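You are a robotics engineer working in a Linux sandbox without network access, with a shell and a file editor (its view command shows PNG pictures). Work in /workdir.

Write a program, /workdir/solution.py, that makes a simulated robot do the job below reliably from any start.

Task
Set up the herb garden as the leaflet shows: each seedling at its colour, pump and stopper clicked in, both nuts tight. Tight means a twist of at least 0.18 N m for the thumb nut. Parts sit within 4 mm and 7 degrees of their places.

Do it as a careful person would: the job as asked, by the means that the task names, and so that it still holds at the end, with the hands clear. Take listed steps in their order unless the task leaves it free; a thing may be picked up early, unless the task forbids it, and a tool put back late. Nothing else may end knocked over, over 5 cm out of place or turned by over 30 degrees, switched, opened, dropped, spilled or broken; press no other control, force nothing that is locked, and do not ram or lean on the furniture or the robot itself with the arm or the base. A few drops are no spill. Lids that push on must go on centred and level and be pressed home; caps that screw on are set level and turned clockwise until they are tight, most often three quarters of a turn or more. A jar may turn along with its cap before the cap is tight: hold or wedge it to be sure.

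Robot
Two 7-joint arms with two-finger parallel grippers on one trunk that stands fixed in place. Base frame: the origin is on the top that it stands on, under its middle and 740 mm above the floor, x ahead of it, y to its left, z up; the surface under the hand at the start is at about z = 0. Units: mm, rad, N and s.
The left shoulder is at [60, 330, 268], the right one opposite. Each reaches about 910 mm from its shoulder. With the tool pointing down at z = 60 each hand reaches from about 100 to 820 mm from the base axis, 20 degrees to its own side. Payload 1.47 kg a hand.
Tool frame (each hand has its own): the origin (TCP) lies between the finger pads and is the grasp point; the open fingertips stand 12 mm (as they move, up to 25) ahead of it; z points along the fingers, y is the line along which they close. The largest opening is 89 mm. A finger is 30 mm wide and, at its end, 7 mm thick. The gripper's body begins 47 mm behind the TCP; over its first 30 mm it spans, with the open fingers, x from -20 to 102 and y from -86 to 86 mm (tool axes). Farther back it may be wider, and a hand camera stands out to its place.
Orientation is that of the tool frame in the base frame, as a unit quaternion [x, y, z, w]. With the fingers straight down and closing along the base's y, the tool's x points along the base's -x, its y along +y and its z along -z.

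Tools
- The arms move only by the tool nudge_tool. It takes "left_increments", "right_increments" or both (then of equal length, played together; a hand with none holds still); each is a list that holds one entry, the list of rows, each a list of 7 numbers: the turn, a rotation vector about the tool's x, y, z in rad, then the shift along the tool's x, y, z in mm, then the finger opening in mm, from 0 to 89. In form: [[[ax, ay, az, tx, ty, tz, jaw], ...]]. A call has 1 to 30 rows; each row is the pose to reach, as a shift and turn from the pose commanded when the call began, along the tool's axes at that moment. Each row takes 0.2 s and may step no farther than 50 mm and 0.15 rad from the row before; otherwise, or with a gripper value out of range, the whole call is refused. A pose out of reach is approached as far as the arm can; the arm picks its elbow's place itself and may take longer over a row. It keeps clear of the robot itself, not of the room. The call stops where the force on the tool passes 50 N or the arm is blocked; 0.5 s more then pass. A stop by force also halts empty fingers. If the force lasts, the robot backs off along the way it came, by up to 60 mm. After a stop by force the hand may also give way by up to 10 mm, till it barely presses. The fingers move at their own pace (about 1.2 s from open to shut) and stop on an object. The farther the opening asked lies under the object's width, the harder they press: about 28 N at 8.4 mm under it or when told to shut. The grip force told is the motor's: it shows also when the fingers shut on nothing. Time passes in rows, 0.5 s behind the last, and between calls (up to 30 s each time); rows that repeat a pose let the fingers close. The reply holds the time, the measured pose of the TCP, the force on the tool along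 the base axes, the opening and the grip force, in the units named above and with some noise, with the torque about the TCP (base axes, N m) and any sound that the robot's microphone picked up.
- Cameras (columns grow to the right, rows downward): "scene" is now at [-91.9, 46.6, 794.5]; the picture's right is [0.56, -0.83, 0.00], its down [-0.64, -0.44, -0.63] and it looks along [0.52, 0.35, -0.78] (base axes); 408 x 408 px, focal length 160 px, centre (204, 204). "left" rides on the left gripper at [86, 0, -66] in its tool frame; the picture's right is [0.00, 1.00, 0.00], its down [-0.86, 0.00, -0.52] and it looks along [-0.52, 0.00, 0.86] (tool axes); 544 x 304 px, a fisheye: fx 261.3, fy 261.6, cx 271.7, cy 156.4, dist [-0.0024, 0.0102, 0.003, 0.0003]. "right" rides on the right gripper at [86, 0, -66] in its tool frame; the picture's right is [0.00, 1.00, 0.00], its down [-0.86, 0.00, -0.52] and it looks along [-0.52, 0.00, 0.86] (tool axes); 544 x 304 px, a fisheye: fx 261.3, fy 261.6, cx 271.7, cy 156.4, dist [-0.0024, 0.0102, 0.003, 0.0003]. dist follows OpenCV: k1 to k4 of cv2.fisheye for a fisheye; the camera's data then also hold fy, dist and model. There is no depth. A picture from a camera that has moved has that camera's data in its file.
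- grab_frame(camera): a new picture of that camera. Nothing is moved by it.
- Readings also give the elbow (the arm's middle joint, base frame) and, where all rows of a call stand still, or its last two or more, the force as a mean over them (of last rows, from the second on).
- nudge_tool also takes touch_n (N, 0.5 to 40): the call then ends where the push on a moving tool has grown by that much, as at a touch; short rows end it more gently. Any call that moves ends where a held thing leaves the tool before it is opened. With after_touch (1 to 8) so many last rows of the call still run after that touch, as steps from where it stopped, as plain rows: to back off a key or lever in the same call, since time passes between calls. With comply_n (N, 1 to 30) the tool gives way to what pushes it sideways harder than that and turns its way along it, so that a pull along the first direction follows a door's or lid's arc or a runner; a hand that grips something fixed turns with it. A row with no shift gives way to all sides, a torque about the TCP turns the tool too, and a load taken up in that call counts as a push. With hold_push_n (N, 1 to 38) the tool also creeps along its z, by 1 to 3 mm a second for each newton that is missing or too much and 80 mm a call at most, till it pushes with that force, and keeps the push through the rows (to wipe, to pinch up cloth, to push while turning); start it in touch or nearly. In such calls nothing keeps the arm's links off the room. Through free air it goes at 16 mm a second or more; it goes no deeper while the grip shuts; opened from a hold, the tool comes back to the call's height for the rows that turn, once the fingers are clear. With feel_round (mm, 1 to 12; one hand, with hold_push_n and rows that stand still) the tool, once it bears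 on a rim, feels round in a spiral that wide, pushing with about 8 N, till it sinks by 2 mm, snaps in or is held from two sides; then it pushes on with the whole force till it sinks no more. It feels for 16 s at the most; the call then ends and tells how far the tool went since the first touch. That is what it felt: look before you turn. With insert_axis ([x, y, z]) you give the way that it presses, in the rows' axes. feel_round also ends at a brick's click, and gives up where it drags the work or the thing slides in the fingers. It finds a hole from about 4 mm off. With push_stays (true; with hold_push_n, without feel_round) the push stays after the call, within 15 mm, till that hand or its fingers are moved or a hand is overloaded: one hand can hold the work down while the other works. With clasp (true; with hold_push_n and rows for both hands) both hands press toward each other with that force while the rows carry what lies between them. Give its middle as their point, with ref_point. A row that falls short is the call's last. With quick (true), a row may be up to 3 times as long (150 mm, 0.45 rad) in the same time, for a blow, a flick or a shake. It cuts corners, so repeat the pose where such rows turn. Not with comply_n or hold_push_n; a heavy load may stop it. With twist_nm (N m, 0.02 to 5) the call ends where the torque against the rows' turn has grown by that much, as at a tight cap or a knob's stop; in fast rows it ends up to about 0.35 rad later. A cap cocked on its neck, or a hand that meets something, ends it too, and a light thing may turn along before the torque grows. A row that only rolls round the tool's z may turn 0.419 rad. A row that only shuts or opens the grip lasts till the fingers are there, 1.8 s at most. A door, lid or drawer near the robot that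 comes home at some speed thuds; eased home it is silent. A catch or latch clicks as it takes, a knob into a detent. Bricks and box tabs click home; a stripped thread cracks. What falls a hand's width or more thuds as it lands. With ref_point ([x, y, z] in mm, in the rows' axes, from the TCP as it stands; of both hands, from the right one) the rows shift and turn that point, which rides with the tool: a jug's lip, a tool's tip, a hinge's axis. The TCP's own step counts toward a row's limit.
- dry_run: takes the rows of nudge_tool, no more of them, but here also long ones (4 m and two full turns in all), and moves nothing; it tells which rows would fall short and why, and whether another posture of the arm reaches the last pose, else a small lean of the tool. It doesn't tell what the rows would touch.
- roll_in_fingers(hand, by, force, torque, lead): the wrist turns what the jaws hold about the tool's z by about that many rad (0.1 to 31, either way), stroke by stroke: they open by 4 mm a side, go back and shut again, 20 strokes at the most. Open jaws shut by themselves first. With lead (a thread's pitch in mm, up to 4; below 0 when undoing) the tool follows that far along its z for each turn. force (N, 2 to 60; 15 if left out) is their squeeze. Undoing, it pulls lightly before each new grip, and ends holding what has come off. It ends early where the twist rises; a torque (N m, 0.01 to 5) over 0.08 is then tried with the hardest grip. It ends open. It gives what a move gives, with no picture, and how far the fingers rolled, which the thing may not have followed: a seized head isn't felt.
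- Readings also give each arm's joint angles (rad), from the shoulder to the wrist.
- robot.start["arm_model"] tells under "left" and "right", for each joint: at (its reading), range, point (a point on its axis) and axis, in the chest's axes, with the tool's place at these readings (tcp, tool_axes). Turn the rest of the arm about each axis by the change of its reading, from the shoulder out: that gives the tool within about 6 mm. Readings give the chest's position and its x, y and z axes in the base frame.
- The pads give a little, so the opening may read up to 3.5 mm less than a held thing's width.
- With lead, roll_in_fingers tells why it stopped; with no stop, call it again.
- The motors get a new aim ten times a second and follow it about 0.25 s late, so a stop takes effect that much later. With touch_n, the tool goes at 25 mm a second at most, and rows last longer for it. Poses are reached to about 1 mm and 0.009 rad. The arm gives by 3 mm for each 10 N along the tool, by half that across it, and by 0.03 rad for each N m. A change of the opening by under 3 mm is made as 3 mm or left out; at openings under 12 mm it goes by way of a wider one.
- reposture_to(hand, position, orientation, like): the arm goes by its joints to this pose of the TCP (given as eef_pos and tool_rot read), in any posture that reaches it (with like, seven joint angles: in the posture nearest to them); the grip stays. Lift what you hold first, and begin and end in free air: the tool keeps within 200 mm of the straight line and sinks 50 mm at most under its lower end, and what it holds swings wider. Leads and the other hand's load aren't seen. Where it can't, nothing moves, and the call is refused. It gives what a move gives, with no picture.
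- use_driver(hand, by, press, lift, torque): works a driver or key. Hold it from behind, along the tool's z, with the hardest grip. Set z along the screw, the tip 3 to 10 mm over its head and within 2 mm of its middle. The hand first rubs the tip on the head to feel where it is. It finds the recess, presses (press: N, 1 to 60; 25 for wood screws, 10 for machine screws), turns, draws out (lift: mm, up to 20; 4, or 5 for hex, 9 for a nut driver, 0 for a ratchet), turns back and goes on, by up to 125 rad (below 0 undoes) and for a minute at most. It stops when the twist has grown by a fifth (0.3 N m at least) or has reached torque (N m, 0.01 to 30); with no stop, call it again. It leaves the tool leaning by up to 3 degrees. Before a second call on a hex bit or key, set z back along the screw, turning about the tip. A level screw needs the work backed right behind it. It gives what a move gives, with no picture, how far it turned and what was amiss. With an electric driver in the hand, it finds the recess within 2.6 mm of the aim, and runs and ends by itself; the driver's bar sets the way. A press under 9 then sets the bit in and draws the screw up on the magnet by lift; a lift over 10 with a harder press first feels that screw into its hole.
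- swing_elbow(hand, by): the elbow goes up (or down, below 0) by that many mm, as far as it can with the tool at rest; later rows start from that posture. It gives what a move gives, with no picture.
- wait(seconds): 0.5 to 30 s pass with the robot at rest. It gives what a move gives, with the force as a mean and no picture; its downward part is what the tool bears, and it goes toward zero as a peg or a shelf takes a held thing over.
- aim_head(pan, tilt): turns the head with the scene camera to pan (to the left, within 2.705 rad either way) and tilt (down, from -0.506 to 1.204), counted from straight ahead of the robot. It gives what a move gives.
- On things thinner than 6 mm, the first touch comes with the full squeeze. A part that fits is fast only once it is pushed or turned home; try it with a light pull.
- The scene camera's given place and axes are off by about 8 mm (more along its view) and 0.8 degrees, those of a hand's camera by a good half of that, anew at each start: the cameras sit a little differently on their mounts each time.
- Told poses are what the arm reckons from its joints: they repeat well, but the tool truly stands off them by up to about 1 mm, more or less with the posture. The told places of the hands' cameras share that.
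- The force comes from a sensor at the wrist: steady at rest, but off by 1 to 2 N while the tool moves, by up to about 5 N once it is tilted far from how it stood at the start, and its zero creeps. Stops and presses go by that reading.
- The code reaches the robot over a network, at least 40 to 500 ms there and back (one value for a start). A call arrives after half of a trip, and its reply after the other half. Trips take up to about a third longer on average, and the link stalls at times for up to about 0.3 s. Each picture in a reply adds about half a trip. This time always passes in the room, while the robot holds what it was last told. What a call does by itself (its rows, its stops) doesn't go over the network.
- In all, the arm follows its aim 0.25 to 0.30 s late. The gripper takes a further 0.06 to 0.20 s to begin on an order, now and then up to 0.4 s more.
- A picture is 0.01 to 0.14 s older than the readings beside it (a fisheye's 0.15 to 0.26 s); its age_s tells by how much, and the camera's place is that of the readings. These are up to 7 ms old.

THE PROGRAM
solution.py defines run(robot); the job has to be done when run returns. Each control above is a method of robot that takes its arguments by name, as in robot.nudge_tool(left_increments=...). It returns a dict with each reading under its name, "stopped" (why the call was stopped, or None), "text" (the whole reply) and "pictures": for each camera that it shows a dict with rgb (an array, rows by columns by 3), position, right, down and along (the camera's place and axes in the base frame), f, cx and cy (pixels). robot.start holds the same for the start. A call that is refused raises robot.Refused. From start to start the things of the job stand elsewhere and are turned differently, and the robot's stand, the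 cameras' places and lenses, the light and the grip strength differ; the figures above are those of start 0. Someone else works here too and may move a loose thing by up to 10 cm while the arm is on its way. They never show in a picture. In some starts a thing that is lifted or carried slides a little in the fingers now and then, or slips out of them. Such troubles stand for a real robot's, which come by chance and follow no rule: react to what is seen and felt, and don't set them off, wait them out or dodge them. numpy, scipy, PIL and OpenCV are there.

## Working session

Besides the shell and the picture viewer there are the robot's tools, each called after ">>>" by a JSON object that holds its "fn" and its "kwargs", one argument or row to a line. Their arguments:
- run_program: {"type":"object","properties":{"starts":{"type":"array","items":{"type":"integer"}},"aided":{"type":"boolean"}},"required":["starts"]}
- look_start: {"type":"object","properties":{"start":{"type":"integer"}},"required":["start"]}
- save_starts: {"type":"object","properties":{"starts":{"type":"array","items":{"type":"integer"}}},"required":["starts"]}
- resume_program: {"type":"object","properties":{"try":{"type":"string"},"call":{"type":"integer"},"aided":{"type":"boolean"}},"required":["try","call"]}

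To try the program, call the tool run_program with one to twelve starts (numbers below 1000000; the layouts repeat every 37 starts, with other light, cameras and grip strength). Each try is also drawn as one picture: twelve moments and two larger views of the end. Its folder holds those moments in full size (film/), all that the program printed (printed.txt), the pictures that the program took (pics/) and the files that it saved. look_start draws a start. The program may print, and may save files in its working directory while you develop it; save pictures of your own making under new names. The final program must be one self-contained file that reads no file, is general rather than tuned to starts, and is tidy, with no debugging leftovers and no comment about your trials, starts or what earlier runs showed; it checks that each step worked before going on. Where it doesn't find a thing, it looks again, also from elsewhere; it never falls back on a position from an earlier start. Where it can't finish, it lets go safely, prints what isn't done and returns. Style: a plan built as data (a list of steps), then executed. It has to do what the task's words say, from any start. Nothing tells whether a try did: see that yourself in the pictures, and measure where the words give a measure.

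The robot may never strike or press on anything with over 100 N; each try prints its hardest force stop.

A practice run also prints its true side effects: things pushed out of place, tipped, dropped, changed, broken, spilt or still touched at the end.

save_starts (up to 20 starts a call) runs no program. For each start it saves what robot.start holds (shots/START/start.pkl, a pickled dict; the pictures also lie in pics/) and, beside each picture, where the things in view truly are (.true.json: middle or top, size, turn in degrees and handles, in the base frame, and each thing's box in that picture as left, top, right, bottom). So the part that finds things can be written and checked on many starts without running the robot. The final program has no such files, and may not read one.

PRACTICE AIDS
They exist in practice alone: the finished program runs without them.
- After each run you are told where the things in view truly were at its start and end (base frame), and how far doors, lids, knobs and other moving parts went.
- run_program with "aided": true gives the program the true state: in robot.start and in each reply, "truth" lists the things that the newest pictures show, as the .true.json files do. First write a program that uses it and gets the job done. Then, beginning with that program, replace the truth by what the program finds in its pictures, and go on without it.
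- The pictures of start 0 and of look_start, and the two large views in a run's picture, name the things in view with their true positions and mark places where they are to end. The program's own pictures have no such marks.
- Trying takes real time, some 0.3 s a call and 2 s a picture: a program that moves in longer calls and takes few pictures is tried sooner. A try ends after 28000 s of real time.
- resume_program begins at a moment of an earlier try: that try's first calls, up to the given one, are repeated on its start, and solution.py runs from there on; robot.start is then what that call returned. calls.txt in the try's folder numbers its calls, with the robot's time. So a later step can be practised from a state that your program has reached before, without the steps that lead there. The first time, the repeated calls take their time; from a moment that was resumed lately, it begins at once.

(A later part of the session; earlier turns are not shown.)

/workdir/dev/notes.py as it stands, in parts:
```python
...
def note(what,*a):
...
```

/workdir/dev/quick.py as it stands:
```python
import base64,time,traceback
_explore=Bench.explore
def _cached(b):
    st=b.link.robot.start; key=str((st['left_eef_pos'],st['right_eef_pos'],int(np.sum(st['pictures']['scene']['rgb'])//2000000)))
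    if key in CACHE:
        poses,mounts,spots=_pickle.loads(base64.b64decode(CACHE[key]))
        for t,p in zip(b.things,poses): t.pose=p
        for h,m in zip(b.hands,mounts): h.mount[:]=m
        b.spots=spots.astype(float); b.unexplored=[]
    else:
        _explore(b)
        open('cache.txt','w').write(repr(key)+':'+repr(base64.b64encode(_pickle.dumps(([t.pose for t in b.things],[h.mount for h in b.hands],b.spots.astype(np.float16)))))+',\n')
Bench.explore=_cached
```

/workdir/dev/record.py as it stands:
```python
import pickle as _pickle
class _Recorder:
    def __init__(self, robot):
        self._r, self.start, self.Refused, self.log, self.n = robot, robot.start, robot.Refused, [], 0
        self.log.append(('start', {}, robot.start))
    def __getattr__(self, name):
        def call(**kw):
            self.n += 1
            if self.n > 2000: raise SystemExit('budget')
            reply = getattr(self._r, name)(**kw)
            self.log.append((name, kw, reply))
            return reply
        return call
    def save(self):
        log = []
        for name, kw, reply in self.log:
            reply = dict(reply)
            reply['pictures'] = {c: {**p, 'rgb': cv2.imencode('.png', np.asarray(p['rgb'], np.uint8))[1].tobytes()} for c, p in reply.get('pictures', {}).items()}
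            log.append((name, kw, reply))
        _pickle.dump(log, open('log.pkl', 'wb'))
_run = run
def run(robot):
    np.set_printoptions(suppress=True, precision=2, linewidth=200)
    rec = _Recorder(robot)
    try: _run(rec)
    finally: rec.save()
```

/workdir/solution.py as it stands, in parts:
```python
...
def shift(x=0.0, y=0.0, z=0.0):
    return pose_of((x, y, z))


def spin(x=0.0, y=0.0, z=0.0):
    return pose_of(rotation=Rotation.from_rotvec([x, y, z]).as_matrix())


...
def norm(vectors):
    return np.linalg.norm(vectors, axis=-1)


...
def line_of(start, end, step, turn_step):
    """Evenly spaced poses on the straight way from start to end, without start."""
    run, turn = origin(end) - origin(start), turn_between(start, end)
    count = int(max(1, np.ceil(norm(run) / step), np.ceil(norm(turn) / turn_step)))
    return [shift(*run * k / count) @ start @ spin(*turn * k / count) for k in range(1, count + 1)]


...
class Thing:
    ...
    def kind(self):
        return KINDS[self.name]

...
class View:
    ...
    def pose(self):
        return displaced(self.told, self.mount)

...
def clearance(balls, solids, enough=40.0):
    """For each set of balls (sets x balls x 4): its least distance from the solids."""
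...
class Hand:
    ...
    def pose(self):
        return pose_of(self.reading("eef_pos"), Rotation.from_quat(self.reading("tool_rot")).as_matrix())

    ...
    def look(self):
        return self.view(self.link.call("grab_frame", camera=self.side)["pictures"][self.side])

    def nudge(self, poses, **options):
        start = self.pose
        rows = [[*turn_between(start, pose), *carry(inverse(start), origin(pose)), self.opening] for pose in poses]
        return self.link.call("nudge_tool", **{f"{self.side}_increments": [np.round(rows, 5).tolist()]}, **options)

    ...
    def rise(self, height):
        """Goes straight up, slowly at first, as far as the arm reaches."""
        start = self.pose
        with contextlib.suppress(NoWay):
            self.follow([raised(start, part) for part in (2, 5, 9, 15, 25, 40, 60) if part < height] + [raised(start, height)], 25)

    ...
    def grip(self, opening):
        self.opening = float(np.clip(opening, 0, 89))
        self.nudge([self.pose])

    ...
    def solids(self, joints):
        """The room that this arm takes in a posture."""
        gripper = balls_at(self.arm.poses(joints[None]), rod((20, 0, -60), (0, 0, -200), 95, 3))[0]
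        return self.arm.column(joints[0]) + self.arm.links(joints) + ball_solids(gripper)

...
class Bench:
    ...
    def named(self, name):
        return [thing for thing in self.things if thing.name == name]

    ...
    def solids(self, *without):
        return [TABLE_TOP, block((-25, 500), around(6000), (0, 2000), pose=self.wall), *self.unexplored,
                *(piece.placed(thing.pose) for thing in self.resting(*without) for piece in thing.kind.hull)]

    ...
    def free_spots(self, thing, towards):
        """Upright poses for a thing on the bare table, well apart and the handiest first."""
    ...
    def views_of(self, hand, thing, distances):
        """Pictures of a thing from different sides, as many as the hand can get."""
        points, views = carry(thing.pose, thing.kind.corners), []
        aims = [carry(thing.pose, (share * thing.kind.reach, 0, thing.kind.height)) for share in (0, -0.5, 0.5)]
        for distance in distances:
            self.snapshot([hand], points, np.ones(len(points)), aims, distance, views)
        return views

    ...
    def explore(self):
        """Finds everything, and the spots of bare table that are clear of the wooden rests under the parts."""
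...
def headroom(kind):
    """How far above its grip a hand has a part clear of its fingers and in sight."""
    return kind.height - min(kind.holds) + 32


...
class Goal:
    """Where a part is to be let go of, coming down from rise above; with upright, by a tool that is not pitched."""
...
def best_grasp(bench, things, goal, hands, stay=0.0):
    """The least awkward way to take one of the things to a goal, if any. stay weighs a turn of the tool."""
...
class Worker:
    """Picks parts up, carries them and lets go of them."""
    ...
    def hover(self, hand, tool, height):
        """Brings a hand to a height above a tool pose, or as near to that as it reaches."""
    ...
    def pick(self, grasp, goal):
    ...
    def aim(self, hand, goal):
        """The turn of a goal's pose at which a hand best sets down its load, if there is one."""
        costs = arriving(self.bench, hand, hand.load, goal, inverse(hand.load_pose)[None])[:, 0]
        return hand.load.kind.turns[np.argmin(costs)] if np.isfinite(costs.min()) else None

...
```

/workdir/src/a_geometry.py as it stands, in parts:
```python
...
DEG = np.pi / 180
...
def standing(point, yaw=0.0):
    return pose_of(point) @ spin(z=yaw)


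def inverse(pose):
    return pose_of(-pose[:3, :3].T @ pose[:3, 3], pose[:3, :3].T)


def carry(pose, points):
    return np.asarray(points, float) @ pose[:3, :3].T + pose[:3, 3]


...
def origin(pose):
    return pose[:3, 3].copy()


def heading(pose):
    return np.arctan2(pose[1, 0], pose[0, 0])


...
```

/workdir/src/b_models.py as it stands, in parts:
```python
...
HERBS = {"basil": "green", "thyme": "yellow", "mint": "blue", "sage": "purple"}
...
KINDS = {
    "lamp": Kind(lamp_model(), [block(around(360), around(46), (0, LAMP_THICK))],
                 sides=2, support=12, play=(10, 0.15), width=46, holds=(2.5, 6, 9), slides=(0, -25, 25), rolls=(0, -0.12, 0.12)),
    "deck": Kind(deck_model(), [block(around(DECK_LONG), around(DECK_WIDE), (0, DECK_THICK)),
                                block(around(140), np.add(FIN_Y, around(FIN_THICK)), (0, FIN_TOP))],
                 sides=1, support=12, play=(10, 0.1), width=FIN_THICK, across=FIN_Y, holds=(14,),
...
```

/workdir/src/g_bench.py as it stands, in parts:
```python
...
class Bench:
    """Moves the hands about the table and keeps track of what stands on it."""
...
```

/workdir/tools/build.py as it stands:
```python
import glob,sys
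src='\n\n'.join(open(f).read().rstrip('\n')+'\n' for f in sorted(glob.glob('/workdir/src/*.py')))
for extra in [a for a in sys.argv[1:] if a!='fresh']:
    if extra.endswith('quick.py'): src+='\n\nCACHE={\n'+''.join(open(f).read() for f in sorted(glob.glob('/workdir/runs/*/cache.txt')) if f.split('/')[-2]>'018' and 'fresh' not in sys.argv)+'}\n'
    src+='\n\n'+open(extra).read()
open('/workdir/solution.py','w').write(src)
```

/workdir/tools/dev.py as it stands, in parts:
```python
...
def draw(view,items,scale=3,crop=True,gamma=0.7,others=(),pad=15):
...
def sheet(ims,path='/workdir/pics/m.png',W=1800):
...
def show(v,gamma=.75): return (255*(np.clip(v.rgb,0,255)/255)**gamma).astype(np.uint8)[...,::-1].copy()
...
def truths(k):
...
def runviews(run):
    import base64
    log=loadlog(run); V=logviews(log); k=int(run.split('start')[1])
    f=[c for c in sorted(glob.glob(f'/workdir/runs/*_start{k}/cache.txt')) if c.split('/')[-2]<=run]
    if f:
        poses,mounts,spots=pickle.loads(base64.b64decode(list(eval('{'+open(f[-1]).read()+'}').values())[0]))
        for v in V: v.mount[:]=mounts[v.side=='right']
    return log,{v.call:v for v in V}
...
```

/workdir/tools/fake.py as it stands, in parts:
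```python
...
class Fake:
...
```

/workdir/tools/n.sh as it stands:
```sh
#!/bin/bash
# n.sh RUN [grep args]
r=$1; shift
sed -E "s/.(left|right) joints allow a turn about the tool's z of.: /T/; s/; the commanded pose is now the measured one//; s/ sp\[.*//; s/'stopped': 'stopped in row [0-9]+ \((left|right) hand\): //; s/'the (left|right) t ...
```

>>> {"fn": "run_program", "kwargs": {
  "starts": [7,1,15,18,6,4],
  "aided": true
}}

```text
start 7: the program ran to its end; ended at 1458 s after 630 calls; force stops 0; side effects: none; picture: runs/022_start7/film.png
truly, at the start (base frame, mm): herb garden tank middle [291.0, 267.0, 35.0], turned -91.0 degrees; planting deck middle [148.0, 541.0, 23.0], turned -173.0 degrees; net basket middle [79.0, 136.0, 26.0], turned -58.0 degrees; basil seedling middle [380.0, -263.0, 43.0], turned -55.0 degrees; net basket middle [596.0, -100.0, 26.0], turned -156.0 degrees; thyme seedling middle [113.0, -68.0, 43.0], turned 150.0 degrees; net basket middle [312.0, -78.0, 26.0], turned -162.0 degrees; mint seedling middle [406.0, -155.0, 47.0], turned -90.0 degrees; net basket middle [518.0, -15.0, 26.0], turned 76.0 degrees; sage seedling middle [298.0, -155.0, 47.0], turned -90.0 degrees; lamp post middle [290.0, 673.0, 115.0], turned -78.0 degrees; lamp post middle [352.0, 687.0, 115.0], turned -78.0 degrees; grow lamp middle [440.0, 267.0, 22.0], turned -97.0 degrees; water pump middle [223.0, 10.0, 17.0], turned 140.0 degrees; thumb nut middle [375.0, -19.0, 10.0], turned -87.0 degrees; thumb nut middle [426.0, -29.0, 10.0], turned 9.0 degrees
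truly, at the end (base frame, mm): herb garden tank middle [288.0, 268.0, 35.0], turned -90.0 degrees; planting deck middle [289.0, 269.0, 72.0], turned -90.0 degrees; net basket middle [290.0, 194.0, 52.0], turned -151.0 degrees; basil seedling middle [292.0, 367.0, 72.0], turned -131.0 degrees; net basket middle [291.0, 252.0, 52.0], turned 172.0 degrees; thyme seedling middle [291.0, 310.0, 72.0], turned 59.0 degrees; net basket middle [292.0, 367.0, 52.0], turned -89.0 degrees; mint seedling middle [291.0, 253.0, 72.0], turned -152.0 degrees; net basket middle [292.0, 310.0, 52.0], turned 30.0 degrees; sage seedling middle [291.0, 194.0, 72.0], turned -62.0 degrees; lamp post middle [287.0, 105.0, 115.0], turned -92.0 degrees; grow lamp middle [288.0, 267.0, 204.0], turned -90.0 degrees; thumb nut middle [290.0, 432.0, 220.0], turned -17.0 degrees; thumb nut middle [288.0, 105.0, 220.0], turned -6.0 degrees

start 1: the program ran to its end; ended at 288 s after 120 calls; force stops 0; side effects: none; picture: runs/022_start1/film.png
truly, at the start (base frame, mm): herb garden tank middle [135.0, 178.0, 35.0], turned 0.0 degrees; planting deck middle [417.0, 460.0, 26.0], turned 8.0 degrees; net basket middle [226.0, -413.0, 26.0], turned 170.0 degrees; basil seedling middle [302.0, -305.0, 47.0], turned -90.0 degrees; net basket middle [407.0, -410.0, 26.0], turned -52.0 degrees; thyme seedling middle [109.0, -223.0, 43.0], turned -21.0 degrees; net basket middle [256.0, -13.0, 26.0], turned 162.0 degrees; mint seedling middle [445.0, -287.0, 43.0], turned 8.0 degrees; net basket middle [400.0, -206.0, 26.0], turned -150.0 degrees; sage seedling middle [181.0, -236.0, 43.0], turned 160.0 degrees; lamp post middle [97.0, 562.0, 115.0], turned -121.0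 degrees; lamp post middle [151.0, 529.0, 115.0], turned -121.0 degrees; grow lamp middle [397.0, 90.0, 22.0], turned -93.0 degrees; water pump middle [112.0, -158.0, 17.0], turned 37.0 degrees; thumb nut middle [331.0, -150.0, 10.0], turned -102.0 degrees; thumb nut middle [400.0, -128.0, 10.0], turned -159.0 degrees
truly, at the end (base frame, mm): herb garden tank middle [135.0, 178.0, 35.0], turned 0.0 degrees; planting deck middle [417.0, 460.0, 26.0], turned 8.0 degrees; net basket middle [226.0, -413.0, 26.0], turned 170.0 degrees; basil seedling middle [302.0, -305.0, 47.0], turned -90.0 degrees; net basket middle [407.0, -410.0, 26.0], turned -52.0 degrees; thyme seedling middle [109.0, -223.0, 43.0], turned -21.0 degrees; net basket middle [256.0, -13.0, 26.0], turned 162.0 degrees; mint seedling middle [445.0, -287.0, 43.0], turned 8.0 degrees; net basket middle [400.0, -206.0, 26.0], turned -150.0 degrees; sage seedling middle [181.0, -236.0, 43.0], turned 160.0 degrees; lamp post middle [97.0, 562.0, 115.0], turned -121.0 degrees; grow lamp middle [397.0, 90.0, 22.0], turned -93.0 degrees; water pump middle [112.0, -158.0, 17.0], turned 37.0 degrees; thumb nut middle [331.0, -150.0, 10.0], turned -102.0 degrees; thumb nut middle [400.0, -128.0, 10.0], turned -159.0 degrees; filler stopper middle [174.0, -61.0, 13.0], turned -96.0 degrees
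Trying again: no hand can take the part to its place
Trying again: no hand can take the part to its place
Trying again: no hand can take the part to its place
Trying again: no hand can take the part to its place
Trying again: no hand can take the part to its place
Trying again: no hand can take the part to its place
Trying again: no hand can take the part to its place
Trying again: no hand can take the part to its place
Stopped, as no hand can take the part to its place. Not done: pump, deck, stopper, basket, basket, basket, basket, basil, thyme, mint, sage, post, post, lamp, nut, nut.

start 15: the program ran to its end; ended at 1559 s after 657 calls; force stops 0; side effects: none; picture: runs/022_start15/film.png
truly, at the start (base frame, mm): herb garden tank middle [304.0, 185.0, 35.0], turned -89.0 degrees; planting deck middle [313.0, 447.0, 26.0], turned -1.0 degrees; net basket middle [350.0, -161.0, 26.0], turned -130.0 degrees; basil seedling middle [352.0, -255.0, 47.0], turned -90.0 degrees; net basket middle [492.0, -312.0, 26.0], turned 67.0 degrees; thyme seedling middle [244.0, -255.0, 47.0], turned -90.0 degrees; net basket middle [440.0, -153.0, 26.0], turned -59.0 degrees; mint seedling middle [353.0, -340.0, 43.0], turned 48.0 degrees; net basket middle [523.0, -179.0, 26.0], turned 153.0 degrees; sage seedling middle [184.0, -294.0, 43.0], turned -92.0 degrees; lamp post middle [329.0, 585.0, 115.0], turned -115.0 degrees; lamp post middle [387.0, 558.0, 115.0], turned -115.0 degrees; grow lamp middle [413.0, 170.0, 22.0], turned -91.0 degrees; water pump middle [189.0, -118.0, 17.0], turned 165.0 degrees; thumb nut middle [486.0, -76.0, 10.0], turned -45.0 degrees; thumb nut middle [593.0, -111.0, 10.0], turned 67.0 degrees
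truly, at the end (base frame, mm): herb garden tank middle [299.0, 187.0, 35.0], turned -89.0 degrees; planting deck middle [300.0, 186.0, 72.0], turned -89.0 degrees; net basket middle [302.0, 226.0, 52.0], turned -83.0 degrees; basil seedling middle [300.0, 284.0, 72.0], turned -89.0 degrees; net basket middle [303.0, 110.0, 52.0], turned 96.0 degrees; thyme seedling middle [302.0, 227.0, 72.0], turned -89.0 degrees; net basket middle [302.0, 169.0, 52.0], turned -28.0 degrees; mint seedling middle [302.0, 169.0, 72.0], turned 138.0 degrees; net basket middle [301.0, 284.0, 52.0], turned -12.0 degrees; sage seedling middle [303.0, 111.0, 72.0], turned -46.0 degrees; lamp post middle [297.0, 351.0, 115.0], turned -180.0 degrees; lamp post middle [303.0, 23.0, 115.0], turned 89.0 degrees; grow lamp middle [300.0, 186.0, 204.0], turned -89.0 degrees; thumb nut middle [303.0, 23.0, 219.0], turned -70.0 degrees; thumb nut middle [297.0, 351.0, 219.0], turned 105.0 degrees; filler stopper middle [302.0, 64.0, 70.0], turned 91.0 degrees

start 18: the program ran to its end; ended at 1589 s after 692 calls; force stops 0; side effects: none; picture: runs/022_start18/film.png
truly, at the start (base frame, mm): herb garden tank middle [261.0, 274.0, 35.0], turned 100.0 degrees; planting deck middle [362.0, 560.0, 26.0], turned -5.0 degrees; net basket middle [204.0, -230.0, 26.0], turned -118.0 degrees; basil seedling middle [357.0, -214.0, 43.0], turned -82.0 degrees; net basket middle [354.0, -15.0, 26.0], turned -132.0 degrees; thyme seedling middle [246.0, -137.0, 47.0], turned -92.0 degrees; net basket middle [513.0, -43.0, 26.0], turned -85.0 degrees; mint seedling middle [419.0, -231.0, 43.0], turned -133.0 degrees; net basket middle [615.0, -107.0, 26.0], turned -72.0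 degrees; sage seedling middle [300.0, -139.0, 47.0], turned -92.0 degrees; lamp post middle [356.0, 680.0, 115.0], turned -98.0 degrees; lamp post middle [419.0, 671.0, 115.0], turned -98.0 degrees; grow lamp middle [430.0, 179.0, 22.0], turned -90.0 degrees; water pump middle [95.0, 60.0, 17.0], turned 145.0 degrees; thumb nut middle [330.0, 52.0, 10.0], turned -112.0 degrees; thumb nut middle [424.0, -46.0, 10.0], turned -31.0 degrees
truly, at the end (base frame, mm): herb garden tank middle [264.0, 280.0, 35.0], turned 101.0 degrees; planting deck middle [264.0, 281.0, 72.0], turned 101.0 degrees; net basket middle [248.0, 356.0, 52.0], turned -94.0 degrees; basil seedling middle [280.0, 184.0, 72.0], turned -26.0 degrees; net basket middle [270.0, 242.0, 52.0], turned -152.0 degrees; thyme seedling middle [270.0, 243.0, 72.0], turned 158.0 degrees; net basket middle [259.0, 298.0, 52.0], turned -14.0 degrees; mint seedling middle [260.0, 298.0, 72.0], turned -48.0 degrees; net basket middle [280.0, 185.0, 52.0], turned 72.0 degrees; sage seedling middle [249.0, 357.0, 72.0], turned -22.0 degrees; lamp post middle [233.0, 441.0, 115.0], turned 98.0 degrees; lamp post middle [293.0, 119.0, 115.0], turned -171.0 degrees; grow lamp middle [264.0, 279.0, 204.0], turned -79.0 degrees; thumb nut middle [233.0, 441.0, 219.0], turned -127.0 degrees; thumb nut middle [293.0, 119.0, 219.0], turned 86.0 degrees; filler stopper middle [241.0, 401.0, 70.0], turned -80.0 degrees
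Trying again: the left hand met something at [392. -90.  40.]
Trying again: the left hand met something at [390. -91.  40.]

start 6: the program ran to its end; ended at 1888 s after 1038 calls; force stops 0; side effects: none; picture: runs/022_start6/film.png
truly, at the start (base frame, mm): herb garden tank middle [272.0, -234.0, 35.0], turned -53.0 degrees; planting deck middle [216.0, 80.0, 26.0], turned 46.0 degrees; net basket middle [469.0, -474.0, 26.0], turned 144.0 degrees; basil seedling middle [776.0, -487.0, 43.0], turned -115.0 degrees; net basket middle [486.0, -577.0, 26.0], turned -95.0 degrees; thyme seedling middle [636.0, -503.0, 47.0], turned -45.0 degrees; net basket middle [670.0, -574.0, 26.0], turned -162.0 degrees; mint seedling middle [847.0, -376.0, 43.0], turned -109.0 degrees; net basket middle [576.0, -352.0, 26.0], turned -71.0 degrees; sage seedling middle [674.0, -465.0, 47.0], turned -45.0 degrees; lamp post middle [138.0, 146.0, 115.0], turned -49.0 degrees; lamp post middle [186.0, 188.0, 115.0], turned -49.0 degrees; grow lamp middle [486.0, -71.0, 22.0], turned -47.0 degrees; water pump middle [519.0, -387.0, 17.0], turned 130.0 degrees; thumb nut middle [636.0, -289.0, 10.0], turned -104.0 degrees; thumb nut middle [673.0, -230.0, 10.0], turned 63.0 degrees
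truly, at the end (base frame, mm): herb garden tank middle [272.0, -238.0, 35.0], turned -53.0 degrees; planting deck middle [273.0, -238.0, 72.0], turned -53.0 degrees; net basket middle [253.0, -205.0, 52.0], turned -174.0 degrees; basil seedling middle [217.0, -159.0, 72.0], turned 103.0 degrees; net basket middle [216.0, -159.0, 52.0], turned -12.0 degrees; thyme seedling middle [252.0, -205.0, 72.0], turned -22.0 degrees; net basket middle [285.0, -251.0, 52.0], turned -126.0 degrees; mint seedling middle [285.0, -251.0, 72.0], turned 124.0 degrees; net basket middle [320.0, -298.0, 52.0], turned -76.0 degrees; sage seedling middle [321.0, -299.0, 72.0], turned -20.0 degrees; lamp post middle [174.0, -107.0, 115.0], turned -53.0 degrees; lamp post middle [186.0, 188.0, 115.0], turned -49.0 degrees; grow lamp middle [486.0, -71.0, 22.0], turned -47.0 degrees; thumb nut middle [636.0, -289.0, 10.0], turned -104.0 degrees; thumb nut middle [673.0, -230.0, 10.0], turned 63.0 degrees; filler stopper middle [346.0, -336.0, 70.0], turned -53.0 degrees
Trying again: the basket is not where it was
Trying again: the post is not where it was
Trying again: the post is not where it was
Trying again: the post is not where it was
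Trying again: the post is not where it was
Trying again: the post is not where it was
Trying again: the post is not where it was
Trying again: the post is not where it was
Trying again: the post is not where it was
Stopped, as the post is not where it was. Not done: post, lamp, nut, nut.

start 4: the program ran to its end; ended at 292 s after 122 calls; force stops 0; side effects: none; picture: runs/022_start4/film.png
truly, at the start (base frame, mm): herb garden tank middle [202.0, 543.0, 35.0], turned 13.0 degrees; planting deck middle [463.0, 775.0, 26.0], turned 0.0 degrees; net basket middle [612.0, 151.0, 26.0], turned 2.0 degrees; basil seedling middle [524.0, 101.0, 43.0], turned -52.0 degrees; net basket middle [330.0, 174.0, 26.0], turned 142.0 degrees; thyme seedling middle [142.0, 82.0, 43.0], turned -152.0 degrees; net basket middle [356.0, 319.0, 26.0], turned 135.0 degrees; mint seedling middle [412.0, 45.0, 47.0], turned -90.0 degrees; net basket middle [536.0, 173.0, 26.0], turned 47.0 degrees; sage seedling middle [304.0, 46.0, 47.0], turned -90.0 degrees; lamp post middle [265.0, 892.0, 115.0], turned -95.0 degrees; lamp post middle [328.0, 886.0, 115.0], turned -95.0 degrees; grow lamp middle [444.0, 444.0, 22.0], turned -96.0 degrees; water pump middle [243.0, 137.0, 17.0], turned -4.0 degrees; thumb nut middle [396.0, 194.0, 10.0], turned -9.0 degrees; thumb nut middle [461.0, 169.0, 10.0], turned 173.0 degrees
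truly, at the end (base frame, mm): herb garden tank middle [202.0, 543.0, 35.0], turned 13.0 degrees; planting deck middle [463.0, 775.0, 26.0], turned 0.0 degrees; net basket middle [612.0, 151.0, 26.0], turned 2.0 degrees; basil seedling middle [524.0, 101.0, 43.0], turned -52.0 degrees; net basket middle [330.0, 174.0, 26.0], turned 142.0 degrees; thyme seedling middle [142.0, 82.0, 43.0], turned -152.0 degrees; net basket middle [356.0, 319.0, 26.0], turned 135.0 degrees; mint seedling middle [412.0, 45.0, 47.0], turned -90.0 degrees; net basket middle [536.0, 173.0, 26.0], turned 47.0 degrees; sage seedling middle [304.0, 46.0, 47.0], turned -90.0 degrees; lamp post middle [265.0, 892.0, 115.0], turned -95.0 degrees; lamp post middle [328.0, 886.0, 115.0], turned -95.0 degrees; grow lamp middle [444.0, 444.0, 22.0], turned -96.0 degrees; water pump middle [143.0, 164.0, 17.0], turned 25.0 degrees; thumb nut middle [396.0, 194.0, 10.0], turned -9.0 degrees; thumb nut middle [461.0, 169.0, 10.0], turned 173.0 degrees
Trying again: stopped in row 9 (right hand): the held thing left the tool; the commanded pose is now the measured one
Trying again: no hand can take the part to its place
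Trying again: no hand can take the part to its place
Trying again: no hand can take the part to its place
Trying again: no hand can take the part to its place
Trying again: no hand can take the part to its place
Trying again: no hand can take the part to its place
Trying again: no hand can take the part to its place
Stopped, as no hand can take the part to its place. Not done: pump, deck, stopper, basket, basket, basket, basket, basil, thyme, mint, sage, post, post, lamp, nut, nut.
```

```bash
cd /workdir; tools/n.sh 022_start4 | head -30; echo; tools/n.sh 022_start6 -B3 -A4 TROUBLE | head -70; tools/n.sh 022_start18 -B4 -A3 TROUBLE
```

```text
  95   191 STEP pump
  95   191 pick pump right c8.0 pitch 60 at [266.5 135.7 16.8]
 100   220 locate pump q0.85 n103 [0.0 -0.5 -0.7][-0.5 0.0 -0.0] at [267.1 135.1 16.8] T[-1.2 0.3 0.2]t90
 100   220 locate sage q0.63 n107 [0.1 -0.5 0.2] at [304.6 47.0 4.9] T[-0.6 -1.0 -0.9]t0
 100   220 locate basket q0.95 n99 [0.4 -0.6 0.0] at [330.9 173.3 0.0] T[-0.9 0.7 0.5]t0
 102   227 locate pump q0.80 n153 [0.0 0.5 0.1][0.3 0.0 0.0] at [267.0 135.6 16.8] T[-1.0 -0.0 0.2]t90
 105   235 gripped right p[223.7 138.7 29.0] F[1.1 -0.3 2.8] M[0.21 0.13 0.10] w33.4 g24.9 off[-0.4 0.4 0.9] 
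 106   237 TROUBLE stopped in row 9 (right hand): the held thing left the tool
 114   249 TROUBLE no hand can take the part to its place
 114   249 TROUBLE no hand can take the part to its place
 114   249 TROUBLE no hand can take the part to its place
 114   249 TROUBLE no hand can take the part to its place
 114   249 TROUBLE no hand can take the part to its place
 114   249 TROUBLE no hand can take the part to its place
 114   249 TROUBLE no hand can take the part to its place

 218   426 locate basket q0.94 n97 [-1.3 0.7 0.0] at [574.4 -354.2 0.0] T[1.6 2.2 0.5]t0
 218   426 locate nut q0.79 n86 [-1.5 0.9 0.0] at [634.0 -291.0 0.0] T[2.0 2.0 0.5]t0
 220   430 locate basket q0.00 n143 [-1.0 5.7 0.0] at [569.7 -350.7 0.0] T[30.3 -87.3 0.5]t0
 220   430 TROUBLE the basket is not where it was
 226   438 pick basket right c0.6 pitch 10 at [485.8 -576.1 0.0]
 230   444 locate basket q0.92 n98 [-2.0 -0.3 0.0] at [484.5 -577.7 0.0] T[1.5 0.7 0.5]t0
 230   444 locate basket q0.90 n90 [-2.2 -1.1 0.0] at [467.8 -475.3 0.0] T[1.2 1.3 0.5]t0
 232   448 locate basket q0.88 n146 [-0.3 -0.4 0.0] at [484.6 -578.1 0.0] T[1.4 1.1 0.5]t0
--
 468   866 pick post right c0.5 pitch 10 at [184.7 187.9 6.0]
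 480   888 locate post q0.57 n73 [1.5 -0.8 0.0][0.0 0.0 0.1] at [186.3 188.2 6.0] T[-0.3 -0.2 0.0]t0
 482   892 locate post q0.23 n106 [-0.3 -0.4 0.0][0.0 0.0 0.1] at [186.4 187.7 6.0] T[-0.4 0.3 0.0]t0
 482   892 TROUBLE the post is not where it was
 570  1055 pick post right c0.5 pitch 10 at [186.1 187.4 6.0]
 575  1065 locate post q0.59 n73 [0.3 0.2 0.0][0.0 0.0 -2.2] at [186.2 187.8 6.0] T[-0.2 0.2 0.0]t0
 577  1069 locate post q0.19 n101 [0.1 0.1 0.0][0.0 0.0 2.8] at [186.2 187.9 6.0] T[-0.2 0.1 0.0]t0
 577  1069 TROUBLE the post is not where it was
 678  1252 pick post right c0.8 pitch 0 at [144.5 -99.6 6.0]
 683  1259 locate post q0.40 n63 [5.6 10.6 0.0][0.0 0.0 -7.6] at [139.8 -88.6 6.0] T[34.2 -18.4 0.0]t0
 685  1263 locate post q0.24 n94 [5.1 2.3 0.0][0.0 0.0 -17.6] at [142.0 -83.5 6.0] T[32.0 -23.5 0.0]t0
 685  1263 TROUBLE the post is not where it was
 736  1348 pick post right c0.0 pitch 0 at [325.2 58.8 6.0]
 741  1357 locate post q0.00 n59 [3.2 -12.1 0.0][0.0 0.0 -10.7] at [335.7 52.0 6.0] T[-149.7 136.0 0.0]t0
 741  1357 TROUBLE the post is not where it was
 838  1532 pick post right c0.6 pitch 0 at [85.1 -152.2 6.0]
 843  1541 locate post q0.00 n65 [2.9 -12.3 0.0][0.0 0.0 -4.6] at [96.3 -158.0 6.0] T[77.7 51.0 0.0]t0
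 843  1541 TROUBLE the post is not where it was
 940  1718 pick post right c0.0 pitch 0 at [341.0 90.7 6.0]
 949  1734 locate post q0.00 n67 [1.4 6.7 0.0][0.0 0.0 -3.8] at [338.0 96.9 6.0] T[-152.0 91.1 0.0]t0
 949  1734 TROUBLE the post is not where it was
 975  1782 pick post right c1.2 pitch 20 at [302.0 209.8 6.0]
 991  1806 locate post q0.00 n59 [2.8 -5.3 0.0][0.0 0.0 3.7] at [307.8 208.1 6.0] T[-121.8 -20.1 0.0]t0
 991  1806 TROUBLE the post is not where it was
1016  1849 pick post right c0.5 pitch 10 at [186.9 186.7 6.0]
1028  1869 locate post q0.59 n74 [0.1 0.7 0.0][0.0 0.0 2.5] at [186.6 187.4 6.0] T[-0.6 0.6 0.0]t0
1030  1873 locate post q0.22 n103 [1.8 -0.5 0.0][0.0 0.0 -15.7] at [188.3 188.2 6.0] T[-2.3 -0.2 0.0]t0
1030  1873 TROUBLE the post is not where it was
 622  1316 lowered right p[391.8 -89.2 30.9] F[-0.3 -0.3 0.9] M[0.01 -0.08 0.00] w27.6 g24.9 off[-0.2 0.2 0.3] 
 624  1320 pick nut left c0.3 pitch 0 at [389.4 -90.6 0.0]
 635  1340 locate nut q0.78 n89 [-1.8 -0.4 0.0] at [390.7 -89.3 0.0] T[-1.7 -1.7 0.5]t0
 637  1344 locate nut q0.66 n125 [-0.4 -0.4 0.0] at [390.8 -88.7 0.0] T[-1.8 -2.3 0.5]t0
 640  1351 TROUBLE the left hand met something at [392. -90.  40.]
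 640  1351 pick nut left c0.3 pitch 0 at [390.8 -88.7 0.0]
 645  1359 locate nut q0.69 n89 [1.1 0.4 0.0] at [390.0 -89.6 0.0] T[-1.0 -1.4 0.5]t0
 647  1363 locate nut q0.72 n125 [-0.3 0.5 0.0] at [390.6 -89.9 0.0] T[-1.6 -1.1 0.5]t0
 650  1369 TROUBLE the left hand met something at [390. -91.  40.]
 650  1369 pick nut left c0.3 pitch 0 at [390.6 -89.9 0.0]
 655  1376 locate nut q0.77 n89 [-0.6 0.1 0.0] at [391.1 -89.7 0.0] T[-2.1 -1.3 0.5]t0
 657  1380 locate nut q0.68 n125 [-0.9 0.1 0.0] at [391.9 -89.3 0.0] T[-2.9 -1.7 0.5]t0
```

```bash
cd /workdir; cat > /tmp/a.py <<'E'
exec(open('/workdir/tools/dev.py').read())
log,V=runviews('022_start4')
for i in range(102,114):
    n,kw,r=log[i]; print(i,n,r.get('time_s'),r.get('right_eef_pos'),r.get('right_contact_force'),r.get('right_gripper_width'),r.get('right_grip_force'),r.get('heard'),(r.get('stopped') or '')[:40],[ (t['centre'],t['tilt']) for t in r.get('truth',[]) if 'pump' in t['name']])
print(np.array(log[106][1]['right_increments'][0])[:,3:6].round().tolist())
ims=[show(V[c]) for c in sorted(V) if 100<=c<=114][:4]
log,V=runviews('022_start6')
for c,p in ((480,(186.3,188.2,6)),(482,(186.3,188.2,6))):
    ims.append(draw(V[c],[(KINDS['post'].model,standing(p,-49*DEG))],scale=3,pad=40)[:600])
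sheet(ims,W=1640)
E
python3 /tmp/a.py
```

```text
102 grab_frame None None None None None None  [([243.0, 137.0, 17.0], 90)]
103 nudge_tool 229.5 [224.2, 138.3, 100.9] [1.0, -1.3, 0.0] 50.2 0.1 None  [([243.0, 137.0, 17.0], 90)]
104 nudge_tool 233.5 [224.6, 138.5, 27.5] [1.7, -1.7, 1.2] 50.2 0.1 None  [([243.0, 137.0, 17.0], 90)]
105 nudge_tool 234.9 [223.7, 138.7, 29.0] [1.1, -0.3, 2.8] 33.4 24.9 None  [([244.0, 138.0, 17.0], 90)]
106 nudge_tool 237.0 [224.3, 138.4, 100.0] [1.2, -1.6, 0.2] 23.9 0.1 None stopped in row 9 (right hand): the held  [([177.0, 184.0, 18.0], 96)]
107 nudge_tool 238.2 [224.3, 138.3, 99.8] [1.2, -1.5, 0.1] 50.2 0.1 None  [([143.0, 164.0, 17.0], 90)]
108 reposture_to 240.6 [144.1, 90.9, 293.8] [-0.5, 0.2, 0.4] 50.2 0.0 None  [([143.0, 164.0, 17.0], 90)]
109 nudge_tool 241.8 [144.4, 91.0, 293.1] [-0.4, 0.3, 0.2] 50.2 0.2 None  [([143.0, 164.0, 17.0], 90)]
110 grab_frame None None None None None None  [([143.0, 164.0, 17.0], 90)]
111 nudge_tool 244.1 [144.8, 91.0, 431.3] [-0.6, 0.0, 0.4] 50.2 0.1 None  [([143.0, 164.0, 17.0], 90)]
112 reposture_to 247.7 [368.3, 219.9, 339.4] [-0.4, -0.2, 0.4] 50.2 0.1 None  [([143.0, 164.0, 17.0], 90)]
113 nudge_tool 248.9 [367.8, 220.2, 293.8] [-0.6, -0.1, -0.1] 50.2 0.0 None  [([143.0, 164.0, 17.0], 90)]
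[[-1.0, -0.0, -2.0], [-3.0, -0.0, -4.0], [-5.0, -0.0, -8.0], [-8.0, -0.0, -13.0], [-13.0, -0.0, -22.0], [-20.0, -0.0, -35.0], [-30.0, -0.0, -52.0], [-36.0, -0.0, -62.0], [-36.0, -0.0, -62.0], [-36.0, -0.0, -62.0]]
```

View /workdir/pics/m.png

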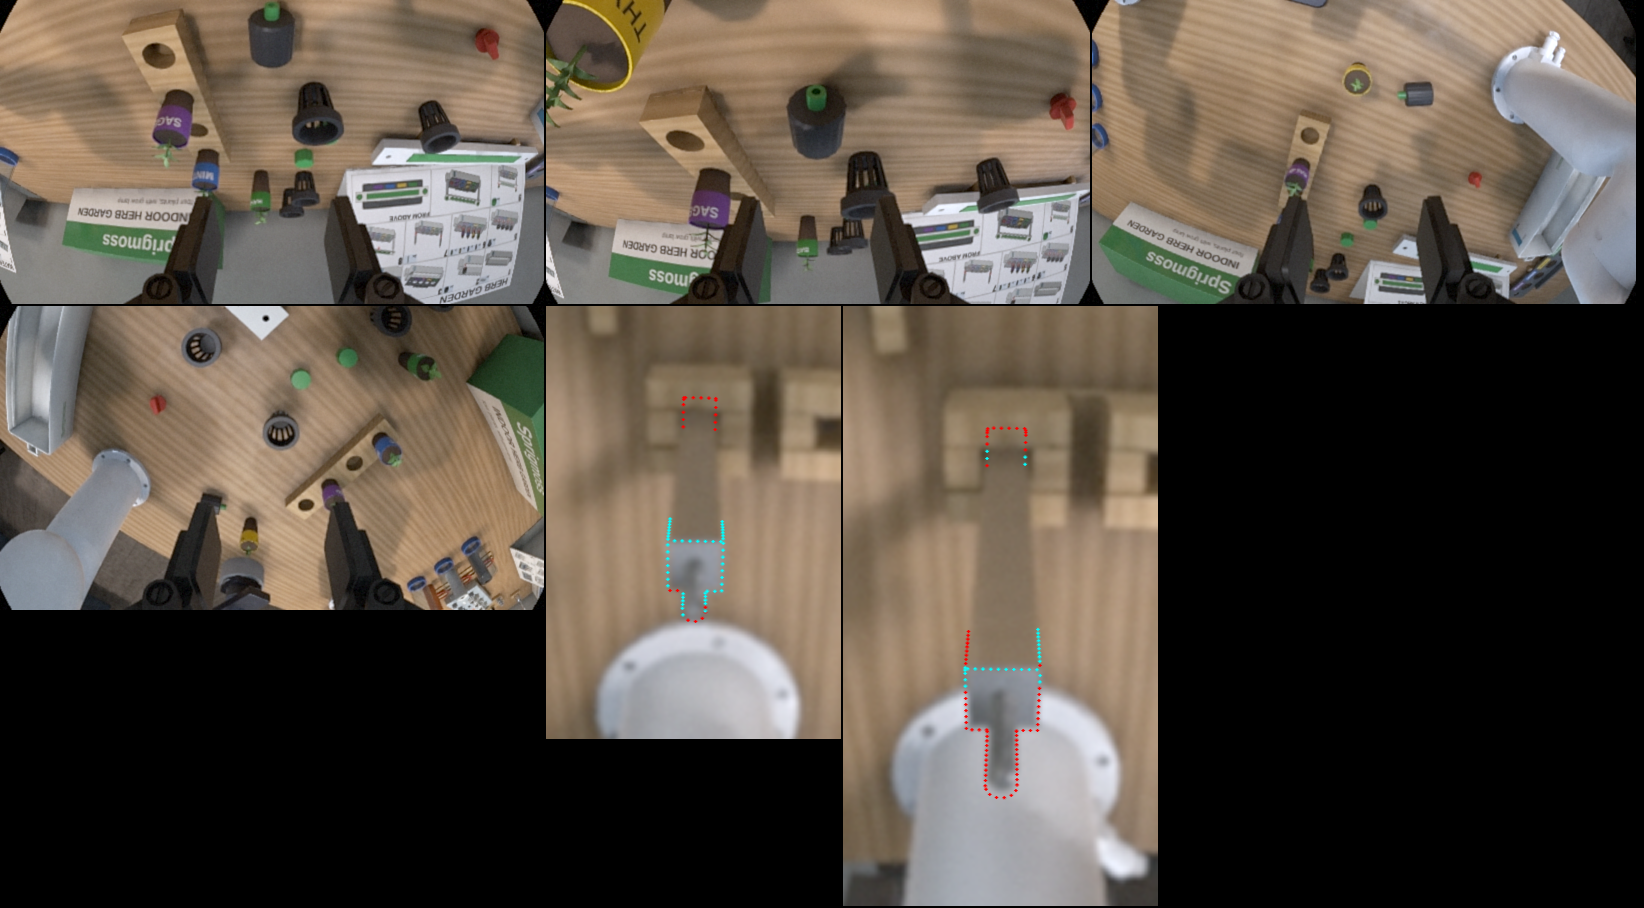

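```bash
cd /workdir; cat > /tmp/a.py <<'E'
import re,glob
for f in sorted(glob.glob('/workdir/runs/0[12][7-9012]*/notes.txt')):
    if f.split('/')[-2]<'017': continue
    out=[];prev=None
    for l in open(f):
        m=re.match(r'\s*(\d+)\s+\d+ load (\w+) q([\d.]+).* T\[(.*)\]t(\d+)',l)
        if m and m[1]!=prev:
            prev=m[1]; d=[float(x) for x in m[4].split()]
            if max(map(abs,d))>2.6 or int(m[5])>2: out.append(f'{m[1]}:{m[2]}[{m[4]}]t{m[5]}')
    print(f.split('/')[-2],' '.join(out)[:700])
E
python3 /tmp/a.py
cat > /tmp/b.py <<'E'
exec(open('/workdir/tools/dev.py').read()); exec(open('/workdir/tools/fake.py').read())
for k in range(37):
    b=Bench(Fake(k)); T=[(n,P,t) for n,P,t in truths(k) if n in HERBS]
    print(k,len(T),round(heading(b.wall)/DEG),[(*carry(inverse(b.wall),origin(P))[:2].round().astype(int).tolist(),round(t['yaw']+90)) for n,P,t in T if P[2,3]>2],end=' | ')
E
python3 /tmp/b.py
```

```text
017_start2 
017_start23 
017_start6 
018_start10 144:deck[-0.8 -1.1 -4.2]t1
018_start15 
018_start18 
018_start6 
019_start18 
020_start18 
021_start1 
021_start15 
021_start18 
021_start3 173:deck[-1.9 -0.7 -7.9]t6 542:lamp[-0.4 -0.1 1.0]t4
021_start4 
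021_start5 442:mint[-0.0 -0.3 -2.7]t0 590:lamp[-2.5 0.2 2.2]t3
021_start6 39:pump[-1.2 0.2 -3.5]t0 41:pump[-3.1 0.1 3.2]t2
021_start7 
022_start1 
022_start15 555:lamp[1.3 -0.3 2.3]t5
022_start18 
022_start4 
022_start6 164:deck[0.8 -1.3 -3.1]t3 373:thyme[-2.9 -0.7 1.9]t0 375:thyme[-2.8 0.1 1.9]t1
022_start7 538:lamp[-1.9 -0.4 2.8]t4
0 4 2 [(-391, 133, 0)] | 1 4 0 [(-408, -305, 0)] | 2 4 0 [(-390, -155, -1), (-498, -153, -1), (-444, -154, -1)] | 3 4 0 [(-390, -352, 0), (-498, -353, 0)] | 4 4 0 [(-389, 41, 0), (-497, 43, 0)] | 5 4 0 [(-333, -222, 1), (-387, -223, 1)] | 6 4 44 [(-494, -803, 45), (-440, -801, 45)] | 7 4 2 [(-361, -166, 0), (-469, -163, 0)] | 8 4 0 [(-388, -202, 0), (-442, -202, 0)] | 9 4 0 [] | 10 4 0 [] | 11 4 0 [(-438, -159, 1)] | 12 4 1 [(-419, -161, 0), (-527, -159, 0)] | 13 4 2 [] | 14 4 1 [] | 15 4 0 [(-417, -258, 0), (-525, -257, 0)] | 16 4 0 [(-369, 41, 2), (-315, 43, 2), (-423, 40, 2)] | 17 4 0 [(-452, 95, 0)] | 18 4 0 [(-504, -139, -2), (-450, -142, -2)] | 19 4 0 [] | 20 4 -1 [] | 21 4 0 [(-369, -150, 2), (-315, -148, 2)] | 22 4 0 [(-238, 188, -3)] | 23 4 0 [(-408, -205, 0)] | 24 4 1 [(-406, 39, 0)] | 25 4 0 [] | 26 4 0 [(-389, -160, 0)] | 27 4 0 [(-452, -5, 0)] | 28 4 2 [(-384, 133, 0), (-492, 136, 0)] | 29 4 0 [(-456, -210, -5)] | 30 4 0 [(-324, -351, 2)] | 31 4 0 [(-537, -157, 0), (-483, -158, 0)] | 32 4 0 [(-312, -150, 0), (-420, -151, 0)] | 33 4 45 [] | 34 4 -46 [(-278, 22, -39)] | 35 4 4 [(-352, 120, 0)] | 36 4 0 [(-396, -140, 4), (-342, -137, 4)] | 
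```

```bash
cd /workdir; cat > dev/drops.py <<'E'
def run(robot):
    bench=Bench(robot); worker=Worker(bench); bench.explore(); rng=np.random.default_rng(int(abs(bench.named('tank')[0].pose[0,3])))
    for name in ('nut','nut','stopper','basket','basket','mint','thyme','basket','sage','post'):
        try:
            things=[t for t in bench.named(name) if t.pose is not None and not hasattr(t,'done')]
            thing=things[0]; thing.done=1
            spots=[s for s in bench.free_spots(thing,np.array([400.,0,0]))]
            wide=[s for s in spots if clearance(np.array([[[*origin(s)[:2],10,0]]]),bench.solids(thing)[1:],200)[0]>(75 if name!='post' else 130)] or spots
            goal=Goal(wide[0],headroom(thing.kind)); hand=worker.pick(best_grasp(bench,[thing],goal,bench.hands),goal)
            h=rng.choice([50,90,140]); tool=goal.pose@worker.aim(hand,goal)@inverse(hand.load_pose)
            worker.hover(hand,tool,h+20)
            hand.load=None; hand.opening=thing.kind.width+25
            hand.nudge(line_of(hand.pose,shift(30,0,0)@hand.pose@spin(0.1,0.1,0),6,.1)+[shift(30,0,0)@hand.pose@spin(0.1,0.1,0)]*3)
            hand.grip(89); bench.link.call('wait',seconds=2); hand.rise(150); hand.look()
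            T=[t for t in bench.link.readings['truth'] if name in t['name']]
            t=min(T,key=lambda t:norm(np.array(t['centre'])-origin(goal.pose)))
            thing.pose=standing(np.array(t['centre'])*(1,1,0))
            n0=bench.link.calls; bench.views_of(hand,thing,(420,420,220))
            T=[t for t in bench.link.readings['truth'] if name in t['name']] or T
            t=min(T,key=lambda t:norm(np.array(t['centre'])-origin(thing.pose)))
            note('DROP',name,h,n0,origin(goal.pose),t['centre'],t['yaw'],t['tilt'])
            print(name,h,round(norm((np.array(t['centre'])-origin(goal.pose))[:2])),t['centre'][2],t['tilt'])
        except Exception as e:
            print(name,repr(e))
            for hand in bench.hands: hand.load=None
E
python3 tools/build.py dev/notes.py dev/quick.py dev/drops.py dev/record.py; grep -c . solution.py
```

```text
1820
```

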